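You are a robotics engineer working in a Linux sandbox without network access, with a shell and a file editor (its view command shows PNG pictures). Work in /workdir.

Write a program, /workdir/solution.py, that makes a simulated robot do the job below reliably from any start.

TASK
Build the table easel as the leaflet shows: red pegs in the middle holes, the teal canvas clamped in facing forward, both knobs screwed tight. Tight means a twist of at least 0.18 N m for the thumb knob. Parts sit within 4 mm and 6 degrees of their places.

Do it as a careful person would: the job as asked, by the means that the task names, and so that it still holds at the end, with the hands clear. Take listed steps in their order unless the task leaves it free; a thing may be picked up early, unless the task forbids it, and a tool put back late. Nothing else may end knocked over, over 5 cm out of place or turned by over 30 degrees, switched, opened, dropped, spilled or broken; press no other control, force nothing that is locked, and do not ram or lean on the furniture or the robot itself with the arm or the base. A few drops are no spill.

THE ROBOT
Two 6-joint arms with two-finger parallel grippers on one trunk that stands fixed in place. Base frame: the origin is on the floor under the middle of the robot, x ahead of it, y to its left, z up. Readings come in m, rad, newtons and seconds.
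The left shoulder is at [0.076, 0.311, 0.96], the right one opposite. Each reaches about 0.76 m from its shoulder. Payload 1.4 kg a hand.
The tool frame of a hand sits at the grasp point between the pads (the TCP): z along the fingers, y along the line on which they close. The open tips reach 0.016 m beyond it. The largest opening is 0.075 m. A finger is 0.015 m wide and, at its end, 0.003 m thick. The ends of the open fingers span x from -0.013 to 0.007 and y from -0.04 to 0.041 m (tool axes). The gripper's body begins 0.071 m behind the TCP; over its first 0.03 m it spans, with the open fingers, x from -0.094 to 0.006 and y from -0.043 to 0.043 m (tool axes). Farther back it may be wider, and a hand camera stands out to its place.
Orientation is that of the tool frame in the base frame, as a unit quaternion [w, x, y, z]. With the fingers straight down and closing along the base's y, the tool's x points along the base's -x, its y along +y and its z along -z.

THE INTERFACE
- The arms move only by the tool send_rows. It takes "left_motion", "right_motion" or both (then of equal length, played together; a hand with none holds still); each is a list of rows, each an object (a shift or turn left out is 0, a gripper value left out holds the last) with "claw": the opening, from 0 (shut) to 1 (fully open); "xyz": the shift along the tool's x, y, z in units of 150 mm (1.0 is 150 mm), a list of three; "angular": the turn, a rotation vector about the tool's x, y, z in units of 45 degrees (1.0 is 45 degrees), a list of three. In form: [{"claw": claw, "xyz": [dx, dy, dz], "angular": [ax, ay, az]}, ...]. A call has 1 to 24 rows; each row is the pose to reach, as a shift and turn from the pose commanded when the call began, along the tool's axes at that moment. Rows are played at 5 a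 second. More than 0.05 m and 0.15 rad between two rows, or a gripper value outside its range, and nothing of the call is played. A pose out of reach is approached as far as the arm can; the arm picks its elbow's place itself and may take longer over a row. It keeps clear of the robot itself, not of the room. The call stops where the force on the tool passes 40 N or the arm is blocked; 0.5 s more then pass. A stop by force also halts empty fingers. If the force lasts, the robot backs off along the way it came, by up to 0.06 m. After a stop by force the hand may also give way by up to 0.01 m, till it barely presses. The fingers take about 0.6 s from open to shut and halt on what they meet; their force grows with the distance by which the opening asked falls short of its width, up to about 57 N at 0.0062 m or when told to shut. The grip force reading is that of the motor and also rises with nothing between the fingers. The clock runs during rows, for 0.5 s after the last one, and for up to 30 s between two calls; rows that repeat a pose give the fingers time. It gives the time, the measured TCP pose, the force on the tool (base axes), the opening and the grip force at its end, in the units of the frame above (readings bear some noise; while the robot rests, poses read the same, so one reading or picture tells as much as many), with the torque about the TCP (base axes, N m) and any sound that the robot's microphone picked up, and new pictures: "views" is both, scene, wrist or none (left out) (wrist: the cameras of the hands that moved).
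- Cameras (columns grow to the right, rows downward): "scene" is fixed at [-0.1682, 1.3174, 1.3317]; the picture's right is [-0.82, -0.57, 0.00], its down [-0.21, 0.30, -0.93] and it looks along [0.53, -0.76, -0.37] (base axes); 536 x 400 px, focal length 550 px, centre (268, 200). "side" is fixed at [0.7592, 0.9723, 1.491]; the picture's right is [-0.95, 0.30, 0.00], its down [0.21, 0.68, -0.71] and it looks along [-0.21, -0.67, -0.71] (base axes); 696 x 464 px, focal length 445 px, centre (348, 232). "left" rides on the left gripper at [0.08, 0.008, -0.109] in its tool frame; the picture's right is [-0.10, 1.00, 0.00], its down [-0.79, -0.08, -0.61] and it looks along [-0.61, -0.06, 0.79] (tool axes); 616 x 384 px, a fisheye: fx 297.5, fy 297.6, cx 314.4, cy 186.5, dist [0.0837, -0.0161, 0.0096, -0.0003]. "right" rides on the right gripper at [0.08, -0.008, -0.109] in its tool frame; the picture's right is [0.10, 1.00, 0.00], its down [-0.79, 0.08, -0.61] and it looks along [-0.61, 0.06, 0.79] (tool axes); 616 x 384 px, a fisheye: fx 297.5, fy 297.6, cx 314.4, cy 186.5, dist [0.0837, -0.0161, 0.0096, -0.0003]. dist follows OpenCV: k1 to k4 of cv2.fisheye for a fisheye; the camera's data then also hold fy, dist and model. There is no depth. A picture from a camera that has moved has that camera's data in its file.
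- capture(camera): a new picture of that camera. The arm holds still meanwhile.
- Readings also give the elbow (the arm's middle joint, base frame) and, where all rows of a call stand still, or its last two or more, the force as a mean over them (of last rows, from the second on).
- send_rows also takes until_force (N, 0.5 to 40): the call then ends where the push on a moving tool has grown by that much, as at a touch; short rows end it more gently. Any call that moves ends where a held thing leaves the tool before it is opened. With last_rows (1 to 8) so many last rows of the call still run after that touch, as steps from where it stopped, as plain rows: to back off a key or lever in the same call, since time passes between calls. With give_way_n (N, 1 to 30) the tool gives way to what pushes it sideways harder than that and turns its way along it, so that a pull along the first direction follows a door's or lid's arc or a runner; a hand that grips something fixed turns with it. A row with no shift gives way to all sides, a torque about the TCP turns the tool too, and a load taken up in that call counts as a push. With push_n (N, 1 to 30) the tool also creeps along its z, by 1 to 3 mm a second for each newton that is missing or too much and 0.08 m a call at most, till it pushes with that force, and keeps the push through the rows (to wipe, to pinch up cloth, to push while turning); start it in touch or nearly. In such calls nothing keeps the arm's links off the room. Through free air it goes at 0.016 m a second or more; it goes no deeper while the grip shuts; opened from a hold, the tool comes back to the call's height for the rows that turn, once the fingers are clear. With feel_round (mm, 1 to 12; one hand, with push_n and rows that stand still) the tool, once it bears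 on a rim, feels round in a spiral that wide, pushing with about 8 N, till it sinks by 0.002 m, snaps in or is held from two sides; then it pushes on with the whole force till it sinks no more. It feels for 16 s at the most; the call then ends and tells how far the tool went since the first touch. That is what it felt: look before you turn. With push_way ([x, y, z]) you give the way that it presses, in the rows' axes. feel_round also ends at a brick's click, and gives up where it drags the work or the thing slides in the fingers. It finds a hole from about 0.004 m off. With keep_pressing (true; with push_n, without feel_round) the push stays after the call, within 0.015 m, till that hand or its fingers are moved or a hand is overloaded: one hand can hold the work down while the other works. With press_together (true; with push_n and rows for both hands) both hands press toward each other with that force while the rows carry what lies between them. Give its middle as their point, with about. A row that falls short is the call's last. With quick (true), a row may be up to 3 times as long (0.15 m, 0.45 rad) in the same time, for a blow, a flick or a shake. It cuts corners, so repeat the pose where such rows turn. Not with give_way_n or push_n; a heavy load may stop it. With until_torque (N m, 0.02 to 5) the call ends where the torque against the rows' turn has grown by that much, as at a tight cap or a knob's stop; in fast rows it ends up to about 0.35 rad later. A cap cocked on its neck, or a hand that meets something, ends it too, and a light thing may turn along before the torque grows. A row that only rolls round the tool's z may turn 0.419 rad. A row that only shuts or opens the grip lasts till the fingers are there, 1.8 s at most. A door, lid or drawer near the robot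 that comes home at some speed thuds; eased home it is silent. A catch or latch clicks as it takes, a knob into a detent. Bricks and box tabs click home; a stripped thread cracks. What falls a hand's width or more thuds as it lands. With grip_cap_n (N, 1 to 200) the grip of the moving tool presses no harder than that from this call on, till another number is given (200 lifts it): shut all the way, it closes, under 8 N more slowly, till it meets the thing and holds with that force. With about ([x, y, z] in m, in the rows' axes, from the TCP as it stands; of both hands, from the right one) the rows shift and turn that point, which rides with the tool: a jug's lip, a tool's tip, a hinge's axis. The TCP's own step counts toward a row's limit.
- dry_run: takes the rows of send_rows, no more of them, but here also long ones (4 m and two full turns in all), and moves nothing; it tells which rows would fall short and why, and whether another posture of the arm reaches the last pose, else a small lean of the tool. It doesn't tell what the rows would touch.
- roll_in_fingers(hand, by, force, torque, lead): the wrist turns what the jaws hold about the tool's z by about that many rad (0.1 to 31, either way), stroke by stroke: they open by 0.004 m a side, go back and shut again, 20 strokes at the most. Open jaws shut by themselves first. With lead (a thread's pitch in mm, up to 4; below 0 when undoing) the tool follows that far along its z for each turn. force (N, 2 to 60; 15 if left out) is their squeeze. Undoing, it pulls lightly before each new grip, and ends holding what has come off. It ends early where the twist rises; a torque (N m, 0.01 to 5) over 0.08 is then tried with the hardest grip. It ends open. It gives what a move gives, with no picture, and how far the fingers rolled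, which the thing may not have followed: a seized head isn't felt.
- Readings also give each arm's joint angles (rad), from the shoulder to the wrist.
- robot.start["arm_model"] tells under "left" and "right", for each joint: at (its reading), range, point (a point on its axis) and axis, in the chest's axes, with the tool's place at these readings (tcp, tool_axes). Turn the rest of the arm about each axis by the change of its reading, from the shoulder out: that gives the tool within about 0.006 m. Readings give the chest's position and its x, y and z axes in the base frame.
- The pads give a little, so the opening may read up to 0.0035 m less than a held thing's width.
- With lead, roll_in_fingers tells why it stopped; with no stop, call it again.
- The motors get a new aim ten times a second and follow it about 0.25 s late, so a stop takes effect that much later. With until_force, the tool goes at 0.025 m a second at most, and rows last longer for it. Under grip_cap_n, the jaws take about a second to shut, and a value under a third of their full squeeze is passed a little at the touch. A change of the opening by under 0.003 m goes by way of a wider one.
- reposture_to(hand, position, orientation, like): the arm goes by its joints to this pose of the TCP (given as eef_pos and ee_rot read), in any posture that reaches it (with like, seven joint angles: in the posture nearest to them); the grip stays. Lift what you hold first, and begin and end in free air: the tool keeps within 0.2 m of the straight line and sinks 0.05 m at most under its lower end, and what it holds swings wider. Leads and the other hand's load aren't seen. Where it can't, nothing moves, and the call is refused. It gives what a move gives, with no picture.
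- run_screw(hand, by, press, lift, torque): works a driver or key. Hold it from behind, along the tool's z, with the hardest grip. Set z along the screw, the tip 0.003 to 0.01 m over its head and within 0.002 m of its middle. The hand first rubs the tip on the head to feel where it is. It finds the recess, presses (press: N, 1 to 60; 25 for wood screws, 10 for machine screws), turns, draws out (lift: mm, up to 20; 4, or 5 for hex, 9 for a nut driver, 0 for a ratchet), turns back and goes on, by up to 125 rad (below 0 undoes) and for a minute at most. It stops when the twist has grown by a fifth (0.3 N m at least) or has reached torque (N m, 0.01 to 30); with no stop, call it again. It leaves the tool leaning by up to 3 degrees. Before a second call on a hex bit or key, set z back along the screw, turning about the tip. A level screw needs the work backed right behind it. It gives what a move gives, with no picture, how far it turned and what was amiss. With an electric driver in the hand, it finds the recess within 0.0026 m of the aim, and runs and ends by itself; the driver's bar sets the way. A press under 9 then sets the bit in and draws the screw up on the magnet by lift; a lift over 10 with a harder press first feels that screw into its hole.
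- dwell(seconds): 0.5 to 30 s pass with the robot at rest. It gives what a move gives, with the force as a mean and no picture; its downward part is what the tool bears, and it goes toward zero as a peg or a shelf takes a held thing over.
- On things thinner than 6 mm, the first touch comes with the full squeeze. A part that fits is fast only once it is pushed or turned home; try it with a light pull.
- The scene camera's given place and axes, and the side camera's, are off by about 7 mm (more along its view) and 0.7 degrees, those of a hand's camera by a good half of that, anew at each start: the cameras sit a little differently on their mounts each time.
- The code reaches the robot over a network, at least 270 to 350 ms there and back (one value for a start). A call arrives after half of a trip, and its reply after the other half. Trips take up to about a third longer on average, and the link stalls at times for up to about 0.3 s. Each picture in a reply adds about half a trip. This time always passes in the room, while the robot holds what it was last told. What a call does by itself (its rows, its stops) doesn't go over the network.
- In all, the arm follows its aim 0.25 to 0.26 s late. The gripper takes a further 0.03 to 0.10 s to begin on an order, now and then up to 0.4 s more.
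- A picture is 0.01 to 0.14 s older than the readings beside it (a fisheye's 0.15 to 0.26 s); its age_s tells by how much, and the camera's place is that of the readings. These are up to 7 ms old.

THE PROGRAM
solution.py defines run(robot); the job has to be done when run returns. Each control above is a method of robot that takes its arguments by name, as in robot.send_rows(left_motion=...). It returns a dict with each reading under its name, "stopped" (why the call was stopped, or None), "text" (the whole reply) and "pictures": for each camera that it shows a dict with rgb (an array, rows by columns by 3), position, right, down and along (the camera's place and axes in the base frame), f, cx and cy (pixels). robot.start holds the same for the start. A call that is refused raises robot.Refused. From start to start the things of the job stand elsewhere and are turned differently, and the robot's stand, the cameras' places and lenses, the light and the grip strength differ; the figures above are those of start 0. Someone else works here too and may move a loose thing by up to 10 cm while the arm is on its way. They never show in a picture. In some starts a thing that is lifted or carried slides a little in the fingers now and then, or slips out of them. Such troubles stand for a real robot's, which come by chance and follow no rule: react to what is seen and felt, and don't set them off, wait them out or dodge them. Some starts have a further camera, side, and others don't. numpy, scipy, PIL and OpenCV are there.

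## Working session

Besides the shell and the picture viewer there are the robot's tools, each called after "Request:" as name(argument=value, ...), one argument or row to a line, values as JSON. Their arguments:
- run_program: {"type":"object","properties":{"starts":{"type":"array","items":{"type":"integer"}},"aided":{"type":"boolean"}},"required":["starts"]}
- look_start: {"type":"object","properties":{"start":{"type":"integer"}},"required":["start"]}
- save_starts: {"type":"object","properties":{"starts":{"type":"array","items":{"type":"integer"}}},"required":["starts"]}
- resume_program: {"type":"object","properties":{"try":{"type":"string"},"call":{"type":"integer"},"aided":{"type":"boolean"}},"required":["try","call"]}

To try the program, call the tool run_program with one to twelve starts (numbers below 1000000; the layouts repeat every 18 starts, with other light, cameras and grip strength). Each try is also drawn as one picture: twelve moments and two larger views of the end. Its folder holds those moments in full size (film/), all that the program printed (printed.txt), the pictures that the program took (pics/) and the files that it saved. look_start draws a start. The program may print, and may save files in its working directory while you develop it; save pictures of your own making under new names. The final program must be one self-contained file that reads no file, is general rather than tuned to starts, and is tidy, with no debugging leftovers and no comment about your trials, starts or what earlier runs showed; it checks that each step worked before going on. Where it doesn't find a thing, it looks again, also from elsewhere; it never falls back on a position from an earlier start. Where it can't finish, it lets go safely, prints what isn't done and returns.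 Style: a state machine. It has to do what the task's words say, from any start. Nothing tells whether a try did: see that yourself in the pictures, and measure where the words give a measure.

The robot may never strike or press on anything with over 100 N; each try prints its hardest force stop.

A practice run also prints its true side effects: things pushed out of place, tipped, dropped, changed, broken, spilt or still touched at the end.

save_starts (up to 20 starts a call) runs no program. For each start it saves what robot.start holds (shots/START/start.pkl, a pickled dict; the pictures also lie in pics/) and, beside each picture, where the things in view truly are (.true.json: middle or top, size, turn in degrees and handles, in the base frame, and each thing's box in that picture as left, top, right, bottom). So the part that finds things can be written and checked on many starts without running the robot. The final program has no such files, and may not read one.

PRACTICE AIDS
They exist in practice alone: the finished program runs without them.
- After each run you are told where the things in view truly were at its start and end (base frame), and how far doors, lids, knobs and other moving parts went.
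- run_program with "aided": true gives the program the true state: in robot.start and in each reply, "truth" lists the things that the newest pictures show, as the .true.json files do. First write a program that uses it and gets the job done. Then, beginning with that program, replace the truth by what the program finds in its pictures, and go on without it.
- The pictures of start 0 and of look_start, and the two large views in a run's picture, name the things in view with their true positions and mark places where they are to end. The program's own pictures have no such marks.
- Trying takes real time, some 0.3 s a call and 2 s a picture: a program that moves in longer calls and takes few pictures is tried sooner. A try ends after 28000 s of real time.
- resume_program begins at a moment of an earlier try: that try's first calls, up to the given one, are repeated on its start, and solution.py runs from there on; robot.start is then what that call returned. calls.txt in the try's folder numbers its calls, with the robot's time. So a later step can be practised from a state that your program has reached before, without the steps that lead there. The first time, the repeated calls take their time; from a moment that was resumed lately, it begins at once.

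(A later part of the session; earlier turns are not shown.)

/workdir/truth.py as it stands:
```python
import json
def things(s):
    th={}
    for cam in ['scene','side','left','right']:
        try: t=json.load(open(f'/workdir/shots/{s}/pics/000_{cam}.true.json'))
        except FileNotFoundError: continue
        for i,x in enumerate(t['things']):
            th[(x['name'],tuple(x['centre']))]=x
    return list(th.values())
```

```bash
cd /workdir; cat src/h_plans.py
```

```text
from g_survey import *

# ---------------------------------------------------------------- where to take hold of the parts

TIP_REACH, TIP_HALF_WIDTH = 0.0154, 0.0065
LIFT = 0.04
HOVER = 0.018
CELL = 0.0025
BLOCK_SHIFT, BLOCK_TURN = 0.043, rad(26)
SKEWS = rad((8, 16, 24))
FIXED = ("peg block", "canvas block", "canvas", "leaflet")
EASEL_HEIGHT = 0.29
LINK_PIECE = Shape([turned((LINK_RADIUS, -LINK_RADIUS), (LINK_RADIUS, LINK_RADIUS))[::2]])


class Grasp:
    """The tool's pose in a part's frame, the part's width there, and how unwelcome it is."""

    def __init__(self, T, width, cost):
        self.T, self.width, self.cost = T, width, cost


def grasps(point, closing, up, tilts, below, width, cost=0.0):
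    """Grasps of a point from above, tilted about the closing line, with the fingertips reaching
    so far below the point."""
    found = []
    for tilt in rad(tilts):
        z = -up * np.cos(tilt) + np.cross(closing, up) * np.sin(tilt)
        ahead = min((below - TIP_HALF_WIDTH * abs(np.sin(tilt))) / np.cos(tilt), TIP_REACH)
        found += [Grasp(frame(point + z * (ahead - TIP_REACH), z, s * closing), width,
                        cost + 0.02 * tilt ** 2) for s in BOTH]
    return found


def edge_grasps(tilt, height):
    """Grasps of the canvas by the strips that stand out beside the uprights."""
    found = []
    for side, s in itertools.product(BOTH, BOTH):
        z = vec(-side * np.cos(tilt), 0, -np.sin(tilt))
        tip = vec(side * (0.0635 + TIP_HALF_WIDTH * np.sin(tilt)), 0, height)
        found.append(Grasp(frame(tip - TIP_REACH * z, z, s * EY), 0.016, 0.03 * tilt))
    return found


def corner_grasps(x, tilt):
    """Grasps of a runner of the foot by the corner that stands out behind the back bar."""
    z = vec(0, -np.sin(tilt), -np.cos(tilt))
    return [Grasp(frame(vec(x, 0.0926, 0.027) - (TIP_REACH + 0.0035) * z, z, s * EX), 0.028, 0.3)
            for s in BOTH]


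TILTS = (-52, -45, -35, -20, 0, 20, 35, 45, 52)
SOME_TILTS = (-45, -22, 0, 22, 45)
GRASPS = {
    "upright": [g for z in (0.07, 0.085, 0.105, 0.13)
                for g in grasps(vec(0, 0, z), EX, EY, (-45, -30, -15, 0, 15, 30), 0.005, 0.020,
                                2 * abs(z - 0.085))],
    "peg": (grasps(vec(0, 0, 0.0095), EX, EY, TILTS, 0.0055, 0.014)
            + grasps(vec(0, 0, -0.002), EZ, EY, (0, 20, 35, 45, 52), 0.0055, 0.036, 0.2)
            + grasps(vec(0, 0, 0.009), EX, EZ, (0, 15, 30, 45), 0.0055, 0.014)),
    "ledge": [g for x in (-0.11, -0.095, -0.08, -0.04, 0, 0.04, 0.08, 0.095, 0.11)
              for g in grasps(vec(x, 0, 0.007), EY, EZ, TILTS, 0.0055, 0.058, abs(x))],
    "canvas": [g for tilt in (0, 15, 30, 45, 60, 75, 90) for z in (0.06, 0.086)[tilt > 45:]
               for g in edge_grasps(rad(tilt), z)],
    "clamp": [g for x in (-0.055, -0.035, -0.015, 0, 0.015, 0.035, 0.055)
              for g in grasps(vec(x, 0, 0.010), EY, EZ, TILTS, 0.008, 0.048, 2 * abs(x))],
    "rail": [g for x in (0, 0.025, 0.05)
             for g in grasps(vec(x, 0, 0.006), EY, EZ, TILTS, 0.005, 0.022, 3 * x)],
    "knob": grasps(vec(0, 0, 0.012), EY, EZ, (0, 15, 25, 35, 45, 52), 0.007, 0.0275),
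    "cup": grasps(vec(0, 0, 0.022), EY, EZ, (0, 20, 35, 45, 52), 0.006, 0.038),
    "foot": ([g for x in (-0.05, 0, 0.05)
              for g in grasps(vec(x, 0.0776, 0.02), EY, EZ, SOME_TILTS, 0.015, 0.030, abs(x) + 0.03)]
             + [g for x in (-0.099, 0.099) for y in (-0.088, 0.035)
                for g in grasps(vec(x, y, 0.02), EX, EZ, SOME_TILTS, 0.012, 0.028, 0.1)]
             + [g for x in (-0.099, 0.099) for tilt in (25, 38, 50) for g in corner_grasps(x, rad(tilt))]
             + [Grasp(BAR @ g.T, g.width, g.cost)
                for g in grasps(vec(0, 0, -0.015), EY, EZ, SOME_TILTS[1:-1], 0.02, 0.038)]),
}


def opening_for(width, room_each_side):
    return min(width + 2 * room_each_side, FULL_OPENING)


def ease(spare):
    """What it is worth that the joints keep this far from their limits; below 0: not feasible."""
    return np.where(spare > 0.04, 0.3 + 0.7 * np.tanh(spare / 0.2), -1.0)


def nominal_spare(hand, poses):
    """The room that the joints have at these poses of the tool, leaving the arm's errors aside."""
    return joint_room(*inverse(hand, poses))


class Hold:
    """A way for an arm to hold a part: a grasp, the part's spin in it, and what it is worth."""

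    def __init__(self, arm, grasp, spin, worth, skew=0.0):
        self.arm, self.grasp, self.spin, self.worth, self.skew = arm, grasp, spin, worth, skew
        self.T, self.gap = spin @ grasp.T, FAR

    def opening(self, room_each_side):
        return opening_for(self.grasp.width + 0.025 * abs(self.skew), room_each_side)


def best_worth(holds):
    return max((hold.worth for hold in holds), default=-1.0)


def reachable_holds(arm, kind, choices, path):
    """The holds, best first, with which the arm can follow this path of the part."""
    if not choices:
        return []
    tools = SPINS[kind] @ np.array([g.T for g in choices])[:, None]
    Q, spare = arm.solve(np.array(path)[:, None, None] @ tools)
    worth = ease(spare.min(0)) - 0.03 * (Q[0, ..., 4:] ** 2).sum(-1)
    holds = [Hold(arm, choices[i], SPINS[kind][j], worth[i, j] - choices[i].cost)
             for i, j in np.argwhere(worth > 0)]
    return sorted(holds, key=lambda hold: -hold.worth)


def skewed_holds(arm, kind, choices, T, skew):
    """Holds with the jaws askew on a lying part, which turns into line as they shut."""
    holds, up = [], T[2, :3]
    for grasp in choices:
        spin = SPINS[kind][np.argmin((T @ SPINS[kind] @ grasp.T)[:, 2, 2]
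                                     + np.abs((T @ SPINS[kind] @ grasp.T)[:, 2, 1]))]
        for spin in SPINS[kind] if len(SPINS[kind]) == 2 else [spin]:
            pivot = apply(spin @ grasp.T, 0.01 * EZ)
            spin = shift(*pivot) @ turn(up, skew) @ shift(*-pivot) @ spin
            worth = ease(arm.solve(np.array(pick_path(T)) @ spin @ grasp.T)[1].min())
            if worth > 0:
                holds.append(Hold(arm, grasp, spin, worth - grasp.cost - 0.8 * abs(skew), skew))
    return holds


def off(T, distance):
    """The pose of a part that is drawn back from T along its own z axis."""
    return T @ shift(0, 0, distance)


def laid_flat(body, T):
    """The pose nearest to T in which the body lies on the table."""
    lying = LYING[body.kind]
    options = [T @ spin @ inv(lying) for spin in SPINS[body.kind]]
    best = max(options, key=lambda option: option[2, 2])
    level = turn(EZ, np.arctan2(best[1, 0] - best[0, 1], best[0, 0] + best[1, 1])) @ lying
    offset = apply(T, body.shape.middle) - apply(level, body.shape.middle)
    return moved(level, vec(offset[0], offset[1], TABLE_Z))


def pick_path(T, way=EZ):
    return [moved(T, z * way) for z in (0, 0.012, LIFT)]


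def level_tools(kind, grasp):
    """The tool's poses for this grasp that come from above, with level jaws, as the part lies."""
    tools = SPINS[kind] @ grasp.T
    vertical = (LYING[kind] @ tools)[:, 2]
    return tools[(np.abs(vertical[:, 1]) < 0.2) & (vertical[:, 2] < 0.1)]


def fit_path(place, seat):
    return [off(seat, d) for d in np.linspace(0, place.entry + HOVER, 3 + int(place.entry / 0.04))]


def fitting_tools(place, earlier):
    """The grasps that can be had from the table, each with the tool's poses in the foot's frame
    at which it leaves the hand clear of the easel all the way in."""
    standing = shift(0, 0, TABLE_Z)
    easel = [(SHAPES["foot"], standing)] + [(SHAPES[p.kind], standing @ p.local) for p in earlier]
    found = []
    for grasp in GRASPS[place.kind]:
        tools, opening = SPINS[place.kind] @ grasp.T, opening_for(grasp.width, 0.007)
        lying = standing @ LYING[place.kind] @ shift(0, 0, 0.006 * (place.kind == "canvas"))
        if hand_gaps(lying @ tools, opening, [], True).max() < 0.003:
            continue
        for T in fit_path(place, standing @ place.local):
            tools = tools[hand_gaps(T @ tools, opening, easel) > 0.002] if len(tools) else tools
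        found += [(grasp, place.local @ tool, off(place.local, place.entry + HOVER) @ tool)
                  for tool in tools[::1 + len(tools) // 7]]
    return found


def fitting_worth(arm, tools, feet):
    """For each pose of the foot, the worth of the best of these tools for the arm."""
    spare = np.minimum(*(arm.solve(feet[:, None] @ np.array([tool[k] for tool in tools]))[1] for k in (1, 2)))
    return (ease(spare) - [tool[0].cost for tool in tools]).max(1)


def placed_as(bodies):
    return [(body.shape, body.pose) for body in bodies]


def thinned(points):
    """One of the points for each small cell of space."""
    return points[np.unique(np.round(points / 0.012), axis=0, return_index=True)[1]]


def clearance_map(placed):
    """Over a grid on the table, the distance to the nearest of these placed shapes."""
    free = np.ones((480, 800), np.uint8)
    for shape, T in placed:
        for solid in shape.solids:
            cells = (apply(T, solid.corners)[:, 1::-1] + vec(0.9, 0)) / CELL
            cv2.fillConvexPoly(free, cv2.convexHull(np.round(cells).astype(np.int32)), 0)
    return cv2.distanceTransform(free, cv2.DIST_L2, 5) * CELL


def clearance_at(grid, x, y):
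    return grid[np.clip(np.round(x / CELL).astype(int), 0, len(grid) - 1),
                np.clip(np.round((y + 0.9) / CELL).astype(int), 0, grid.shape[1] - 1)]


def homeness(block, poses):
    """Above 0 for the poses that are near enough to where a block stood at first."""
    E = inv(block.home) @ poses
    return np.minimum(1 - np.linalg.norm(E[..., :2, 3], axis=-1) / BLOCK_SHIFT,
                      1 - np.arcsin(np.minimum(np.abs(E[..., 1, 0]), 1)) / BLOCK_TURN)


def swept_by(hold, path):
    """The room that the hand takes along a part's path, and the arm at its start, as (shape, pose)."""
    balls = link_balls(*hold.arm.links(hold.arm.solve(path[0] @ hold.T)[0])[1:])
    return ([(shape, T @ hold.T) for T in path for shape in (jaws(50), PALM, CAMERA)]
            + [(LINK_PIECE, shift(*ball)) for ball in balls if ball[2] < TABLE_Z + EASEL_HEIGHT + LINK_RADIUS])


class Planner:
    """Chooses arms, grasps and spots on the table. Holds that have failed are worth less."""

    def __init__(self, belief):
        self.belief, self.failed = belief, collections.Counter()

    def clear_holds(self, holds, body, path, least_gap, ignored=()):
        """Those of the holds that keep the hand clear of all else along the part's path; each
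        is charged for coming close."""
        rest = self.belief.placed([body, *ignored, *self.belief.arms.values()])
        own = [(b.shape, path[0] @ inv(body.pose) @ b.pose) for b in self.belief.bodies
               if b is body or b.parent is body]
        found, groups = [], {}
        for hold in holds:
            groups.setdefault((hold.arm, hold.opening(0.007)), []).append(hold)
        for (arm, opening), group in groups.items():
            tips = lowest(jaws(round(opening * 1000)), path[0] @ np.array([hold.T for hold in group]))
            group = [hold for hold, z in zip(group, tips) if z > -0.0015]
            for T in path:
                if not group:
                    break
                Q = arm.solve(T @ np.array([hold.T for hold in group]))[0]
                gaps = Room(arm, opening, rest + own * (T is path[0])).gaps(Q, True)
                for hold, gap in zip(group, gaps):
                    hold.gap = min(gap, hold.gap)
                group = [hold for hold in group if hold.gap > least_gap]
            for hold in group:
                hold.worth -= 60 * max(0.0065 - hold.gap, 0) + 0.25 * self.failed[body, arm, hold.grasp]
            found += group
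        return sorted(found, key=lambda hold: -hold.worth)

    def holds_along(self, body, path, least_gap, choices=None, arms=None, ignored=()):
        holds = [hold for arm in arms or self.belief.arms.values()
                 for hold in reachable_holds(arm, body.kind, choices or GRASPS[body.kind], path)]
        return self.clear_holds(holds, body, path, least_gap, ignored)

    def picks(self, body, T, **options):
        """The ways to pick the body up, or to set it down, at the pose T."""
        return self.holds_along(body, pick_path(T), 0.003, **options)

    def fittings(self, body, place, least_gap=0.0008, **options):
        """The ways to hold the body while it goes into its place."""
        seat = self.belief.foot.pose @ place.local
        return self.holds_along(body, fit_path(place, seat), least_gap, **options)

    def all_picks(self, body, ignored=()):
        """The ways to pick the body up where it is; if none is easy, also those with the jaws askew."""
        picks = self.picks(body, body.pose, ignored=ignored)
        if body.pose[2, 2] > 0.9 and body.kind in ROUND or best_worth(picks) > 0.7 and body.kind != "canvas":
            return picks
        choices = [grasp for grasp in GRASPS[body.kind] if grasp.width == GRASPS[body.kind][0].width]
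        holds = [hold for arm in self.belief.arms.values() for skew in SKEWS for s in BOTH
                 for hold in skewed_holds(arm, body.kind, choices, body.pose, s * skew)]
        picks += self.clear_holds(holds, body, pick_path(body.pose), 0.003, ignored)
        block = self.belief.block_under(body)
        for pick in picks if block else []:
            pick.worth -= self.harm(block, body.pose @ pick.T @ inv(body.pose @ pick.grasp.T) @ block.pose)
        return sorted(picks, key=lambda hold: -hold.worth)

    def harm(self, block, T):
        """How bad it is if a block is turned to this pose, away from its place or toward loose parts."""
        gaps = [shape_gap(block.shape, np.array([block.pose, T]), b.shape, b.pose, 0.05) for b in self.movable(block)]
        crowding = max(before - after for before, after in gaps)
        return np.clip(0.25 - homeness(block, T), 0, 0.3) + 0.3 * (homeness(block, T) < 0) + np.clip(40 * crowding, 0, 0.4)

    def movable(self, body):
        """The things on the table, other than this body, that may be put elsewhere."""
        return [b for b in self.belief.bodies if b is not body and b.parent is None and b.kind not in FIXED]

    def blockers(self, body, hold, path):
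        """The movable things that stand in the way of a hold along the body's path."""
        Q = hold.arm.solve(np.array(path) @ hold.T)[0]
        return [other for other in self.movable(body) if Room(
            hold.arm, hold.opening(0.007), [(b.shape, b.pose) for b in self.belief.bodies
                                            if b is other or b.parent is other]).gaps(Q, True).min() < hold.gap - 1e-4]

    def any_hold(self, kind):
        return [Hold(arm, grasp, np.eye(4), 1.0) for arm in self.belief.arms.values() for grasp in GRASPS[kind]]

    @staticmethod
    def pairs(picks, ends):
        """Picks that suit one of the holds at the other end, best first, with what both are worth."""
        best = {(hold.arm, hold.grasp): hold.worth for hold in ends[::-1]}
        found = [(min(pick.worth, best[pick.arm, pick.grasp]) + 0.2 * (pick.worth + best[pick.arm, pick.grasp]), pick)
                 for pick in picks if (pick.arm, pick.grasp) in best]
        return sorted(found, key=lambda item: -item[0])

    def free_spots(self, body, keep_out):
        """Poses at which the body would lie on the table with room all round, and that room."""
        random, table, count = self.belief.random, self.belief.table, int(2000 + 1e5 * body.shape.radius)
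        poses = np.tile(np.eye(4), (count, 1, 1))
        poses[:, :3, :3] = axis_turns(2, random.uniform(-np.pi, np.pi, count))
        poses[:, :3, 3] = random.uniform((0.22, -0.45, TABLE_Z), (0.72, 0.7, TABLE_Z), (count, 3))
        poses[:count // 10] = laid_flat(body, body.last_rest) @ inv(LYING[body.kind]) @ np.array(
            [flat(*random.normal(0, 0.01, 2), 0, random.normal(0, 0.1)) for _ in range(count // 10)])
        poses[:, 2, 3] = TABLE_Z
        poses = poses @ LYING[body.kind]
        grid = clearance_map(self.belief.placed([body, *self.belief.arms.values()]))
        for point in thinned(body.shape.probes):
            points = poses[:, :3] @ np.r_[point, 1]
            poses = poses[(table.depth(points) < -0.025) & (clearance_at(grid, *points.T[:2]) > 0.01)]
        poses = poses[:1500]
        room = np.full(len(poses), 0.05)
        for shape, T in self.belief.placed([body]) + list(keep_out):
            room = np.minimum(room, shape_gap(body.shape, poses, shape, T, 0.05))
            poses, room = poses[room > 0.012], room[room > 0.012]
        return poses, room

    @staticmethod
    def reach_at(kind, spots, holds):
        """For each spot, the worth of the best of these holds there, by the arms' reach alone."""
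        worth = np.full(len(spots), -1.0)
        best = {(hold.arm, hold.grasp): hold.worth for hold in holds[::-1]}
        for (arm, grasp), value in best.items():
            tools = level_tools(kind, grasp)
            if len(tools):
                spare = nominal_spare(arm.hand, spots[:, None] @ tools).max(1)
                worth = np.maximum(worth, np.minimum(ease(spare) - grasp.cost, value))
        return worth

    def stopover(self, body, picks, uses, keep_out=()):
        """A pick and a spot on the table from which the body can be taken up again with one of
        the holds that are of use, as (worth, pick, spot); None if there is none."""
        spots, room = self.free_spots(body, keep_out)
        worth = np.minimum(self.reach_at(body.kind, spots, picks), self.reach_at(body.kind, spots, uses))
        far = np.linalg.norm(spots[:, :3, 3] - body.pose[:3, 3], axis=1)
        found, choices = [], list({hold.grasp: None for hold in picks + uses})
        for k in np.argsort(-(worth + 4 * room - 0.1 * far))[:min(40, np.sum(worth > 0))]:
            there = self.picks(body, spots[k], choices=choices)
            before, after = self.pairs(picks, there), self.pairs(there, uses)
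            if before and after:
                found.append((min(before[0][0], after[0][0]) + 4 * room[k] - 0.2, before[0][1], spots[k]))
            if len(found) == 4:
                break
        return max(found, key=lambda item: item[0], default=None)
```

```bash
cd /workdir; export OMP_NUM_THREADS=1 OPENBLAS_NUM_THREADS=1; cat rel.py; for s in 119 123 127 126; do echo == $s; grep -n "^== \(FIT\|TIGHTEN\|ARRANGE\|INSPECT\)\|misplacement canvas" runs/022_start$s/log.txt | awk '{k=$2 $3 $4 $5 $6 $7; if(k!=p) print; p=k}' | sed -n '/FIT canvas/,$p' | cut -c1-90 | head -70; done
```

```text
# true poses of the easel's parts relative to their places, over time:  rel.py run kind
exec(open('/workdir/dev.py').read())
run,kinds=sys.argv[1],sys.argv[2:]; PL=sum(leaflet_steps(),[]); last={}; F=None; n=0
for name,kw,r in load(run):
    if name in('note','start') or not isinstance(r,dict): continue
    n+=1
    for x in r.get('truth',[]):
        if KIND[x['name']]=='foot': F=x
    for x in r.get('truth',[]):
        k=KIND[x['name']]
        if k in kinds and F:
            T=true_pose(F); c=apply(inv(T),x['centre'])
            P=min((p for p in PL if p.kind==k),key=lambda p:norm(apply(p.local,SHAPES[k].middle)-c)); d=(apply(inv(P.local),c)-SHAPES[k].middle)*1e3
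            if norm(d)<25:
                v=np.r_[d,(x['yaw']-F['yaw']+180)%360-180,x['tilt']]
                if id(P) not in last or np.abs(v-last[id(P)])[[0,1,2,4] if k in ROUND else slice(None)].max()>3.1: print(n,name,k,np.round(v,1)); last[id(P)]=v
== 119
397:== FIT canvas 5 call 365 t 953 cpu 215
426:  misplacement canvas [  -2.5   -0.2   -0.8] 2.1
445:== FIT clamp 6 call 407 t 1048 cpu 232
474:  misplacement canvas [  -2.8   -0.5   -0.9] 2.1
603:== FIT rail 7 call 497 t 1312 cpu 288
627:  misplacement canvas [  -3.2   -0.4   -1.0] 2.1
632:  misplacement canvas [  -3.7    0.4   -0.8] 2.4
633:== ARRANGE canvas 5 call 526 t 1378 cpu 298
649:  misplacement canvas [  -3.6    0.4   -0.8] 2.5
651:  misplacement canvas [  -3.7    0.4   -0.7] 2.5
652:== ARRANGE canvas 5 call 548 t 1464 cpu 334
663:  misplacement canvas [  -3.7    0.4   -0.8] 2.5
665:  misplacement canvas [  -1.8   -2.1   -1.3] 0.9
687:== FIT knob 8 call 572 t 1568 cpu 382
705:  misplacement canvas [  -2.1    0.4   -1.1] 1.9
706:== TIGHTEN knob 8 call 592 t 1614 cpu 387
769:  misplacement canvas [  -2.1    0.5   -1.1] 1.9
785:== FIT knob 9 call 727 t 1964 cpu 396
803:  misplacement canvas [  -2.4    0.5   -1.2] 1.9
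804:== TIGHTEN knob 9 call 749 t 2011 cpu 402
873:  misplacement canvas [  -2.2   -0.0   -1.3] 1.7
892:== FIT cup 11 call 887 t 2362 cpu 411
922:  misplacement canvas [  -3.1   -0.5   -0.8] 1.5
927:  misplacement canvas [  -2.6   -0.3   -0.3] 0.9
932:== ARRANGE cup 10 call 922 t 2447 cpu 423
950:  misplacement canvas [  -3.4   -0.1   -0.7] 0.7
955:  misplacement canvas [  -2.6    0.3    0.5] 0.5
975:== FIT cup 10 call 963 t 2576 cpu 455
1004:  misplacement canvas [  -1.9    0.1   -0.7] 1.0
1015:== INSPECT cup 11 call 992 t 2632 cpu 469
1023:  misplacement canvas [  -2.0    0.1   -0.5] 1.4
== 123
443:== FIT canvas 5 call 401 t 969 cpu 207
463:  misplacement canvas [  -0.4    0.5   -1.0] 1.9
483:  misplacement canvas [  -0.4    0.3   -1.0] 1.8
493:== FIT clamp 6 call 451 t 1095 cpu 230
526:  misplacement canvas [  -0.4    0.3   -1.1] 1.8
545:== FIT rail 7 call 493 t 1188 cpu 241
575:  misplacement canvas [  -0.5    0.3   -1.1] 1.6
596:== FIT knob 8 call 534 t 1274 cpu 252
636:  misplacement canvas [  -0.4   -0.4   -1.2] 2.2
637:== TIGHTEN knob 8 call 579 t 1374 cpu 263
756:  misplacement canvas [  -0.5   -0.4   -1.2] 2.2
781:== FIT knob 9 call 825 t 1926 cpu 274
804:  misplacement canvas [  -0.5   -0.4   -0.9] 2.1
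805:== TIGHTEN knob 9 call 850 t 1980 cpu 281
881:  misplacement canvas [  -0.6   -0.4   -0.9] 2.0
895:== FIT cup 11 call 1012 t 2382 cpu 292
959:  misplacement canvas [  -1.8    6.7   -1.4] 7.1
964:  misplacement canvas [  -1.1    1.2   -5.9] 0.9
987:  misplacement canvas [   0.6    2.2   -4.6] 2.0
990:  misplacement canvas [   1.4    1.6   -4.3] 1.2
1031:  misplacement canvas [  -1.4   -1.0   -3.9] 0.6
1034:  misplacement canvas [  -1.9   -1.2   -4.0] 1.0
1035:== ARRANGE canvas 5 call 1165 t 2737 cpu 359
1061:  misplacement canvas [  -1.9   -1.2   -4.1] 1.0
1064:  misplacement canvas [  -2.9   -0.0   -4.2] 1.8
1065:== ARRANGE canvas 5 call 1191 t 2819 cpu 382
1078:  misplacement canvas [  -3.0    0.0   -4.2] 1.8
1081:  misplacement canvas [  -3.8   -2.2   -4.1] 1.6
1093:== FIT cup 10 call 1218 t 2911 cpu 408
1133:  misplacement canvas [   0.4   -2.9   -6.1] 1.5
1144:== INSPECT cup 11 call 1255 t 2984 cpu 423
1152:  misplacement canvas [   4.5   -0.2   -4.8] 6.2
1164:  misplacement canvas [   3.3    0.3   -9.2] 5.7
1172:  misplacement canvas [   3.1    0.3   -9.2] 5.7
1189:  misplacement canvas [   3.0    0.6  -10.4] 5.6
1195:  misplacement canvas [   3.1    0.6  -10.2] 5.7
1212:  misplacement canvas [   3.5    0.7  -10.6] 5.7
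1218:  misplacement canvas [   3.5    0.7  -10.5] 5.8
1235:  misplacement canvas [   3.7    0.6  -10.6] 5.8
1241:  misplacement canvas [   3.8    0.6  -10.6] 5.8
== 127
412:== FIT canvas 5 call 368 t 850 cpu 165
429:  misplacement canvas [   0.3    0.2   -0.9] 1.8
532:== FIT clamp 6 call 444 t 1044 cpu 188
572:  misplacement canvas [   0.3    0.4   -0.6] 2.0
591:== FIT rail 7 call 495 t 1157 cpu 198
622:  misplacement canvas [   0.4    0.5   -0.6] 1.9
642:== FIT knob 8 call 539 t 1252 cpu 209
665:  misplacement canvas [   0.3    0.7   -0.6] 2.0
666:== TIGHTEN knob 8 call 566 t 1328 cpu 223
732:  misplacement canvas [   0.3    0.6   -0.6] 1.8
766:== FIT knob 9 call 721 t 1711 cpu 236
791:  misplacement canvas [   0.2    0.5   -0.3] 1.8
792:== TIGHTEN knob 9 call 749 t 1766 cpu 244
881:  misplacement canvas [   0.2    0.5   -0.3] 1.8
895:== FIT cup 10 call 955 t 2242 cpu 253
921:  misplacement canvas [   0.1    0.7   -0.4] 1.5
933:== ARRANGE cup 11 call 981 t 2293 cpu 262
953:  misplacement canvas [   0.1    0.6   -0.3] 1.5
968:  misplacement canvas [   0.0    0.6   -0.3] 1.4
978:== FIT cup 11 call 1036 t 2442 cpu 288
1001:  misplacement canvas [   0.0    0.6   -0.4] 1.4
1007:== INSPECT cup 11 call 1060 t 2500 cpu 302
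1015:  misplacement canvas [  -0.0    0.6   -0.4] 1.4
== 126
469:== FIT canvas 5 call 434 t 1134 cpu 261
486:  misplacement canvas [  -0.9   -1.1   -1.5] 2.2
506:  misplacement canvas [  -1.1   -0.9   -1.2] 2.1
524:== FIT clamp 6 call 481 t 1250 cpu 277
556:  misplacement canvas [  -1.0   -0.6   -1.0] 2.1
575:== FIT rail 7 call 524 t 1350 cpu 286
599:  misplacement canvas [  -0.2   -0.5   -0.9] 2.1
642:== FIT knob 8 call 580 t 1490 cpu 304
660:  misplacement canvas [  -0.2   -0.5   -0.9] 2.1
661:== TIGHTEN knob 8 call 601 t 1540 cpu 310
730:  misplacement canvas [  -0.2   -0.5   -0.9] 2.1
737:== ARRANGE knob 9 call 732 t 1878 cpu 316
759:  misplacement canvas [  -0.3   -0.6   -1.0] 2.1
762:== ARRANGE knob 9 call 743 t 1928 cpu 346
784:  misplacement canvas [  -0.3   -0.6   -1.0] 2.1
787:== ARRANGE knob 9 call 755 t 1974 cpu 371
809:  misplacement canvas [  -0.2   -0.6   -1.0] 2.1
812:== ARRANGE knob 9 call 768 t 2021 cpu 395
834:  misplacement canvas [  -0.2   -0.6   -1.1] 2.1
837:== ARRANGE knob 9 call 779 t 2062 cpu 417
859:  misplacement canvas [  -0.2   -0.7   -1.1] 2.1
862:== ARRANGE knob 9 call 790 t 2103 cpu 440
884:  misplacement canvas [  -0.2   -0.7   -1.1] 2.1
887:== ARRANGE knob 9 call 801 t 2145 cpu 464
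909:  misplacement canvas [  -0.2   -0.7   -1.2] 2.1
912:== ARRANGE knob 9 call 812 t 2186 cpu 487
934:  misplacement canvas [  -0.2   -0.7   -1.2] 2.1
937:== ARRANGE knob 9 call 823 t 2227 cpu 509
959:  misplacement canvas [  -0.2   -0.7   -1.2] 2.1
962:== ARRANGE knob 9 call 834 t 2262 cpu 527
984:  misplacement canvas [  -0.2   -0.7   -1.2] 2.1
987:== ARRANGE knob 9 call 845 t 2302 cpu 549
1009:  misplacement canvas [  -0.2   -0.7   -1.2] 2.1
1012:== ARRANGE knob 9 call 858 t 2346 cpu 570
1034:  misplacement canvas [  -0.2   -0.7   -1.2] 2.1
1037:== ARRANGE knob 9 call 869 t 2387 cpu 593
1065:  misplacement canvas [  -0.2   -0.7   -1.2] 2.1
```

```bash
cd /workdir; export OMP_NUM_THREADS=1 OPENBLAS_NUM_THREADS=1; sed -n 737,790p runs/022_start126/log.txt | cut -c1-150; sed -n 397,430p runs/022_start119/log.txt | cut -c1-190; python3 rel.py runs/022_start119 canvas | head -30
```

```text
== ARRANGE knob 9 call 732 t 1878 cpu 316
   way 12 [ 493.1  165.7] -71 0 []
   way 12 [ 508.1  165.7] 79 0 []
   way 12 [ 463.1  165.7] 79 0 []
   way 13 [ 463.1  150.7] 99 0 []
   way 12 [ 478.1  165.7] -91 0 []
   way 9 [ 478.1  210.7] -71 0 []
   way 11 [ 508.1  180.7] 99 0 []
   way 9 [ 523.1  210.7] 79 0 []
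   way 10 [ 523.1  195.7] -81 0 []
   way 9 [ 478.1  210.7] 79 0 []
   way 13 [ 493.1  165.7] 119 0 []
   way 10 [ 448.1  195.7] -91 0 []
  slide left 9 12 of 12
  look l 734 foo 0.81/142 lea 0.79/95 led 0.91/58 upr 0.72/30 peg 0.51/9
  look l 736 foo 0.77/149 lea 0.79/90 led 0.92/38 upr 0.61/22 peg 0.30/5
  grip miss [  -1.3    0.6    0.1   -0.0   -0.2    0.0]
  opening 30.0
  slid [   6.5   15.4    0.6    0.6   -0.2    4.7] [  -3.6    2.0    2.7   16.6  -28.5  -28.9]
  look l 743 foo 0.73/169 lea 0.78/103 led 0.83/72 upr 0.88/7
  easel at [-144.1   89.2    0.0    0.0    0.0   65.2]
== CHOOSE knob 9 call 743 t 1928 cpu 345
  misplacement canvas [  -0.3   -0.6   -1.0] 2.1
== FETCH knob 9 call 743 t 1928 cpu 345
  fetch knob 0.98 False
== ARRANGE knob 9 call 743 t 1928 cpu 346
   way 12 [ 486.8  165.6] -66 0 []
   way 13 [ 471.8  150.6] -86 0 []
   way 12 [ 486.8  165.6] 84 0 []
   way 10 [ 516.8  195.6] -76 0 []
   way 10 [ 516.8  195.6] 74 0 []
   way 12 [ 486.8  165.6] 104 0 []
   way 9 [ 471.8  210.6] -76 0 []
   way 11 [ 501.8  180.6] -96 0 []
   way 10 [ 456.8  195.6] 84 0 []
   way 11 [ 516.8  195.6] 94 0 []
   way 10 [ 456.8  195.6] -96 0 []
   way 14 [ 486.8  165.6] 124 0 []
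  slide left 9 12 of 12
  look l 745 foo 0.76/152 lea 0.80/104 led 0.91/60 upr 0.78/30 peg 0.47/10
  look l 747 foo 0.64/144 lea 0.71/99 led 0.98/37 upr 0.56/22 peg 0.84/5
  grip miss [   0.4   -0.2   -0.3   -0.2    0.2   -0.2]
  opening 29.9
  slid [   3.8   16.9   -0.8    0.0    0.6    5.4] [  -6.3    1.7    3.3    9.3  -27.3  -26.7]
  look l 755 foo 0.75/168 lea 0.75/125 led 0.88/73 upr 0.97/4
  easel at [-133.9  109.0    0.0   -0.0    0.0   56.1]
== CHOOSE knob 9 call 755 t 1974 cpu 371
  misplacement canvas [  -0.3   -0.6   -1.0] 2.1
== FETCH knob 9 call 755 t 1974 cpu 371
  fetch knob 0.98 False
== ARRANGE knob 9 call 755 t 1974 cpu 371
   way 13 [ 472.7  152.1] -70 0 []
   way 13 [ 472.7  152.1] -90 0 []
   way 11 [ 502.7  182.1] -80 0 []
== FIT canvas 5 call 365 t 953 cpu 215
  look r 368 lea 0.62/76 upr 0.93/61 can 0.98/45 can 0.77/81
  look l 370 foo 0.81/54 lea 0.86/36 led 0.74/66 upr 0.85/10 upr 0.65/46 can 0.87/110
  look r 372 foo 0.93/13 lea 0.60/39 led 0.73/12 upr 0.90/35 can 0.98/67 can 0.88/54
  look l 373 foo 0.80/52 lea 0.85/36 led 0.76/69 upr 0.84/13 upr 0.59/49 can 0.91/119
lined [  -1.1   -0.2   10.5   -0.2    0.2    0.4] bias [  -1.2    3.5    0.9    0.7    0.0   -0.2]
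  look r 375 foo 1.00/13 lea 0.67/48 led 0.54/15 upr 0.90/33 can 0.98/73 can 0.86/54
  look l 376 foo 0.84/52 lea 0.80/35 led 0.77/68 upr 0.95/13 upr 0.57/49 can 0.91/116
lined [  -0.5    0.5    8.2   -0.1   -0.0    0.1] bias [  -0.7    3.2    3.8   -2.3    0.4    0.5]
 adv -1.9 [  -3.0    1.2   -0.2   -0.0    0.4   -0.1]
  look r 379 foo 1.00/14 lea 0.68/40 led 0.63/19 upr 0.93/32 can 0.98/91 can 0.86/54 cla 1.00/8
  look l 380 foo 0.82/54 lea 0.85/35 led 0.75/47 upr 0.82/21 upr 0.60/54 can 0.91/66
seen [  -2.2    0.0   -0.1   -0.4    0.5    0.2] [([0.51, 0.25, 0.9], -166.0, 14)]
  look r 383 foo 1.00/14 lea 0.69/50 led 0.61/15 upr 0.98/35 can 0.98/78 can 0.85/55
  look l 384 foo 0.81/52 lea 0.86/33 led 0.79/68 upr 0.85/14 upr 0.60/47 can 0.92/116
lined [   2.0   -0.6    5.5   -0.1   -0.6    0.4] bias [  -0.4    3.1    4.6   -3.7   -1.0    0.3]
  look r 386 foo 1.00/14 lea 0.62/44 led 0.57/16 upr 0.95/36 can 0.98/77 can 0.85/54
  look l 387 foo 0.81/52 lea 0.87/34 led 0.77/68 upr 0.89/15 upr 0.59/48 can 0.90/117
lined [  -1.7    0.2    4.4   -0.2    0.2    0.1] bias [  -0.3    2.5    3.2   -0.9   -0.8   -0.0]
 adv -1.9 [  -2.7   -0.8    0.1   -0.3    0.7   -0.1]
 adv -2.0 [  -1.3   -2.1   -0.8   -0.2    0.5    0.2]
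  look r 391 foo 1.00/15 lea 0.66/43 led 0.68/17 upr 0.96/35 can 0.97/91 can 0.85/54 cla 1.00/7
  look l 392 foo 0.86/49 lea 0.87/34 led 0.70/45 upr 0.82/20 upr 0.60/51 can 0.91/68
seen [  -1.9   -0.5   -0.3   -0.4    0.5   -0.2] [([0.511, 0.25, 0.9], -167.0, 14)]
  look r 396 lea 0.59/47 led 0.73/9 upr 0.74/80 can 0.94/59 can 0.81/55
  look l 397 foo 0.84/51 lea 0.81/36 led 0.75/47 upr 0.69/23 upr 0.64/54 can 0.84/87
released [  -2.5   -0.2   -0.8   -0.5    0.1   -0.3] [([0.511, 0.25, 0.899], -167.0, 14)] [([0.509, 0.242, 0.769], -166.0, 0)]
== CHOOSE canvas 5 call 397 t 1015 cpu 225
== CHECK canvas 5 call 397 t 1015 cpu 225
  misplacement canvas [  -2.5   -0.2   -0.8] 2.1
  misplacement canvas [  -2.5   -0.2   -0.8] 2.1
== CHOOSE canvas 5 call 397 t 1015 cpu 225
  misplacement canvas [  -2.5   -0.2   -0.8] 2.1
== SWEEP clamp 6 call 397 t 1015 cpu 225
371 send_rows canvas [  -0.2   -1.3   16.0    2.0   14.0]
377 send_rows canvas [  -1.9   -0.6   -0.2    0.0   14.0]
381 send_rows canvas [  -2.4    0.3    6.2    1.0   14.0]
382 send_rows canvas [  -0.2   -0.2   11.1    0.0   14.0]
388 send_rows canvas [  -3.9   -0.1   -0.1   -1.0   14.0]
```

```bash
cd /workdir; cat src/i_stand.py
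```

```text
from h_plans import *

# ---------------------------------------------------------------- where the easel should stand

STAND_STEP, STAND_TURN = 0.015, rad(10)
RADII, YAWS = np.arange(0.24, 0.80, 0.02), np.arange(37) * STAND_TURN


def stands_before(arm):
    """Poses of the foot straight ahead of the arm, at each of the radii and yaws."""
    x, y, _ = arm_base(arm.hand)
    return np.array([flat(x + r, y, TABLE_Z, yaw) for r in RADII for yaw in YAWS])


def stand_index(arm, x, y, yaw):
    """Where among those radii and yaws a stand lies, as the arm sees it."""
    dx, dy = x - arm_base(arm.hand)[0], y - arm_base(arm.hand)[1]
    return [(np.hypot(dx, dy) - RADII[0]) / 0.02, (yaw - np.arctan2(dy, dx)) % (2 * np.pi) / STAND_TURN]


class Reach:
    """How well each arm reaches a place of the easel with its tools, wherever the easel stands.
    An arm's zone is the room that has to stay free for picking the part up."""

    def __init__(self, tools, zones):
        self.zones = zones
        self.tables = {arm: np.maximum(fitting_worth(arm, its, stands_before(arm)), -0.2).reshape(len(RADII), -1)
                       for arm, its in tools.items() if its}

    def at(self, stands):
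        worth = np.full(stands.x.shape, -0.2)
        for arm, table in self.tables.items():
            index = stand_index(arm, stands.x, stands.y, stands.yaw)
            blocked = stands.touching(self.zones[arm]) if self.zones.get(arm) else 0
            worth = np.maximum(worth, ndimage.map_coordinates(table, index, order=1, cval=-0.2) - 0.5 * blocked)
        return worth.ravel()


def can_hold(arm, easel, feet, tools, margin):
    """For each pose of the foot and each of these tools on it, whether the arm gets there with
    its links clear of the easel, which is given as (shape, pose on the foot)."""
    Q, spare = arm.solve(feet[:, None] @ tools)
    good = spare > 0.07 + 3 * margin
    T = feet[np.nonzero(good)[0]]
    balls = (link_balls(*arm.links(Q[good])[1:]) - T[:, None, :3, 3]) @ T[:, :3, :3]
    needed = LINK_RADIUS + TRAVEL_GAP + margin
    good[good] = np.all([shape.gap(apply(inv(local), balls), 2 * needed).min(1) > needed
                         for shape, local in easel], axis=0)
    return good


def easel_parts(belief, foot):
    return [(b.shape, inv(foot.pose) @ b.pose) for b in belief.bodies if b is foot or b.parent is foot]


class Stands:
    """A lattice of poses of the easel on the table, with the cheapest way to slide it to each."""

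    def __init__(self, belief, foot):
        (x, y), yaw = foot.pose[:2, 3], yaw_of(foot.pose)
        axes = [at + STAND_STEP * np.arange(min(round((low - at) / STAND_STEP), 0),
                                            max(round((high - at) / STAND_STEP), 0) + 1)
                for at, low, high in ((x, 0.30, 0.62), (y, -0.1, 0.55))]
        self.x, self.y, self.yaw = np.meshgrid(*axes, yaw + np.arange(36) * STAND_TURN, indexing="ij")
        self.start = np.argmin(np.hypot(self.x - x, self.y - y) + np.abs(self.yaw - yaw))
        self.easel = easel_parts(belief, foot)
        points = np.vstack([apply(local, shape.probes) for shape, local in self.easel])
        self.points, self.tall = thinned(points[:, :2]), thinned(points[points[:, 2] > 0.04, :2])
        self.others = [b for b in belief.bodies if b is not foot and b.parent is None]
        fixed, loose = (self.clearance(placed_as(b for b in self.others if (b.kind in FIXED) == which),
                                       self.x, self.y, self.yaw) for which in (True, False))
        ends = self.placed(oblong(0.226, 0.205, 0)[:, :2], self.x, self.y, self.yaw)
        self.overhang = belief.table.depth(np.stack([*ends, np.full(ends[0].shape, TABLE_Z)], -1)).max(-1)
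        self.room = np.minimum(fixed, loose)
        toll = (1 + 6 * np.clip(1 - self.room / 0.025, 0, 1) ** 2 + 40 * (loose < 0.005)
                + 60 * np.maximum(self.overhang, 0))
        allowed = ((fixed > min(0.008, fixed.flat[self.start] - 0.003))
                   & (self.overhang < max(0.04, self.overhang.flat[self.start] + 0.005)))
        holds = self.holds(belief.arms.values())
        self.cost, self.before = dijkstra(self.graph(toll + 3 / (1 + holds.sum(-1)), allowed, holds),
                                          indices=self.start, return_predecessors=True)

    @staticmethod
    def placed(points, x, y, yaw):
        cos, sin = np.cos(yaw)[..., None], np.sin(yaw)[..., None]
        return (x[..., None] + cos * points[:, 0] - sin * points[:, 1],
                y[..., None] + sin * points[:, 0] + cos * points[:, 1])

    def clearance(self, placed, x, y, yaw, tall=False):
        grid, points = clearance_map(placed), self.tall if tall else self.points
        return np.array([clearance_at(grid, *self.placed(points, *row)).min(-1) for row in zip(x, y, yaw)])

    def touching(self, placed):
        """At which stands the easel comes near these placed shapes."""
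        return np.minimum(*(self.clearance([(shape, T) for shape, T in placed if (lowest(shape, T[None]) > 0.045) == tall],
                                           self.x, self.y, self.yaw, tall) for tall in (False, True))) < 0.012

    def holds(self, arms):
        """For each stand, which of the holds on the foot an arm can have there."""
        standing = shift(0, 0, TABLE_Z)
        easel = [(shape, standing @ local) for shape, local in self.easel]
        tools = np.array([g.T for g in GRASPS["foot"] if hand_gaps(
            np.array(pick_path(standing)) @ g.T, opening_for(g.width, 0.007), easel, True).min() > 0.003])
        free = clearance_at(clearance_map(placed_as(b for b in self.others if b.kind in FIXED)),
                            *self.placed(tools[:, :2, 3], self.x, self.y, self.yaw)) > 0.04
        holds = []
        for arm in arms:
            table = can_hold(arm, self.easel, stands_before(arm), tools, 0.008)
            r, yaw = np.round(stand_index(arm, self.x, self.y, self.yaw)).astype(int)
            holds.append(table[np.clip(r, 0, len(RADII) - 1) * len(YAWS) + yaw] & free)
        return np.concatenate(holds, -1)

    def graph(self, toll, allowed, holds):
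        index = np.arange(toll.size).reshape(toll.shape)
        holds = np.packbits(holds, -1).reshape(toll.size, -1)
        holds[self.start] = 255
        edges = []
        for step in itertools.product((-1, 0, 1), repeat=3):
            a, b = index.ravel(), np.roll(index, step, (0, 1, 2)).ravel()
            length = np.hypot(np.hypot(self.x.flat[a] - self.x.flat[b], self.y.flat[a] - self.y.flat[b]),
                              0.12 * STAND_TURN * step[2])
            use = allowed.flat[a] & allowed.flat[b] & (length < 0.05) & (a != b) & (holds[a] & holds[b]).any(1)
            edges.append((a[use], b[use], (length * (toll.flat[a] + toll.flat[b]) / 2)[use]))
        a, b, cost = map(np.concatenate, zip(*edges))
        return sparse.csr_matrix((cost, (a, b)), (toll.size,) * 2)

    def ways(self, reaches, shunned, keep_out):
        """The ways to stands that suit the first of the places to come; first those that suit
        the longest run of them. Stands near the shunned poses or the placed shapes are left out."""
        x, y, yaw = self.x.ravel(), self.y.ravel(), self.yaw.ravel()
        worth = np.array([reach.at(self) for reach in reaches])
        run = np.cumprod(np.clip(worth / 0.55, 0, 1), axis=0)
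        merit = (3 * run[0] + 0.6 * (run * worth).sum(0) - 0.5 * self.cost - 1.2 * np.abs(y - 0.15)
                 - 50 * np.maximum(self.overhang.ravel() + 0.005, 0)
                 - 40 * np.maximum(0.02 - self.room.ravel(), 0))
        merit[(worth[0] < 0.3) | (self.overhang.ravel() > 0.02)] = -np.inf
        merit[self.touching(keep_out).ravel()] = -np.inf
        while True:
            for T in shunned:
                merit[(np.hypot(x - T[0, 3], y - T[1, 3]) < 0.035) & (np.abs(wrap(yaw - yaw_of(T))) < 0.3)] = -np.inf
            nodes = [int(np.argmax(merit))]
            if not np.isfinite(merit[nodes[0]]):
                return
            while nodes[0] != self.start:
                nodes.insert(0, self.before[nodes[0]])
            way = np.column_stack([x[nodes], y[nodes], np.unwrap(yaw[nodes])])
            way[1:-1] = (way[:-2] + 2 * way[1:-1] + way[2:]) / 4
            way = [flat(a, b, TABLE_Z, c) for a, b, c in way]
            shunned = way[-1:]
            yield way

    def in_the_way(self, way):
        """The loose parts that the easel would run into."""
        x, y, yaw = np.array([[(T[0, 3], T[1, 3], yaw_of(T))] for T in way[1:] + way[-1:]]).transpose(2, 0, 1)
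        return [body for body in self.others
                if body.kind not in FIXED and self.clearance(placed_as([body]), x, y, yaw).min() < 0.004]


def sliding_hold(planner, foot, path, ignored=()):
    """The hold on the foot that takes it farthest along the path, and how many poses that is;
    None if there is none."""
    rest = planner.belief.placed([foot, *ignored])
    easel, path, found = easel_parts(planner.belief, foot), np.array(path), []
    for hold in planner.picks(foot, foot.pose, ignored=ignored):
        gaps = Room(hold.arm, hold.opening(0.007), rest).gaps(hold.arm.solve(path @ hold.T)[0], True)
        good = can_hold(hold.arm, easel, path, hold.T[None], 0.0)[:, 0] & (gaps > 0.008)
        count = int(np.cumprod(good[1:]).sum()) + 1
        if count > 1:
            found.append((count * (1 + (count == len(path))) + 4 * hold.worth, hold, count))
    return max(found, key=lambda item: item[0])[1:] if found else None
```

```bash
cd /workdir; export OMP_NUM_THREADS=1 OPENBLAS_NUM_THREADS=1; sed -n 80,140p dev.py; sed -n 728,737p runs/022_start126/log.txt | cut -c1-150
```

```text
            for x,y in Q[:,:2]/Q[:,2:]*dist/size*px+px/2: cv2.circle(im,(int(x),int(y)),1,(255,255,0),-1)
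        cv2.putText(im,'%s %d d%.0f'%(run[5:],it[0],dist*1e3),(3,12),0,0.4,(0,255,255)); ims.append(im)
    sheet(ims,cols,out)
Arm.recent={}
def jobs(run): return [r for name,kw,r in load(run) if name=='note' and kw['what']=='job']
def job_at(run,call,state=None):
    it=[j for j in jobs(run) if j[0]==call and state in (None,j[1])][-1]; return thaw(it[2])
def job_from(B):
    J=Job.__new__(Job); J.hands=Hands.__new__(Hands); J.belief=J.hands.belief=B; J.planner=J.hands.planner=Planner(B); J.arms=J.hands.arms=B.arms
    J.steps=leaflet_steps(); J.places=sum(J.steps,[]); J.place=J.places[0]; J.count=collections.Counter(); J.shunned=[]; J.keep_out=[]; J.obstacle=None; return J
  look l 731 lea 0.85/83 upr 0.93/32 upr 0.71/29 can 0.40/11 cla 0.85/86 rai 0.81/96 kno 0.87/32
== CHOOSE knob 8 call 732 t 1878 cpu 316
  misplacement canvas [  -0.2   -0.5   -0.9] 2.1
== SWEEP knob 9 call 732 t 1878 cpu 316
  far []
== CHOOSE knob 9 call 732 t 1878 cpu 316
  misplacement canvas [  -0.2   -0.5   -0.9] 2.1
== FETCH knob 9 call 732 t 1878 cpu 316
  fetch knob 0.98 False
== ARRANGE knob 9 call 732 t 1878 cpu 316
```

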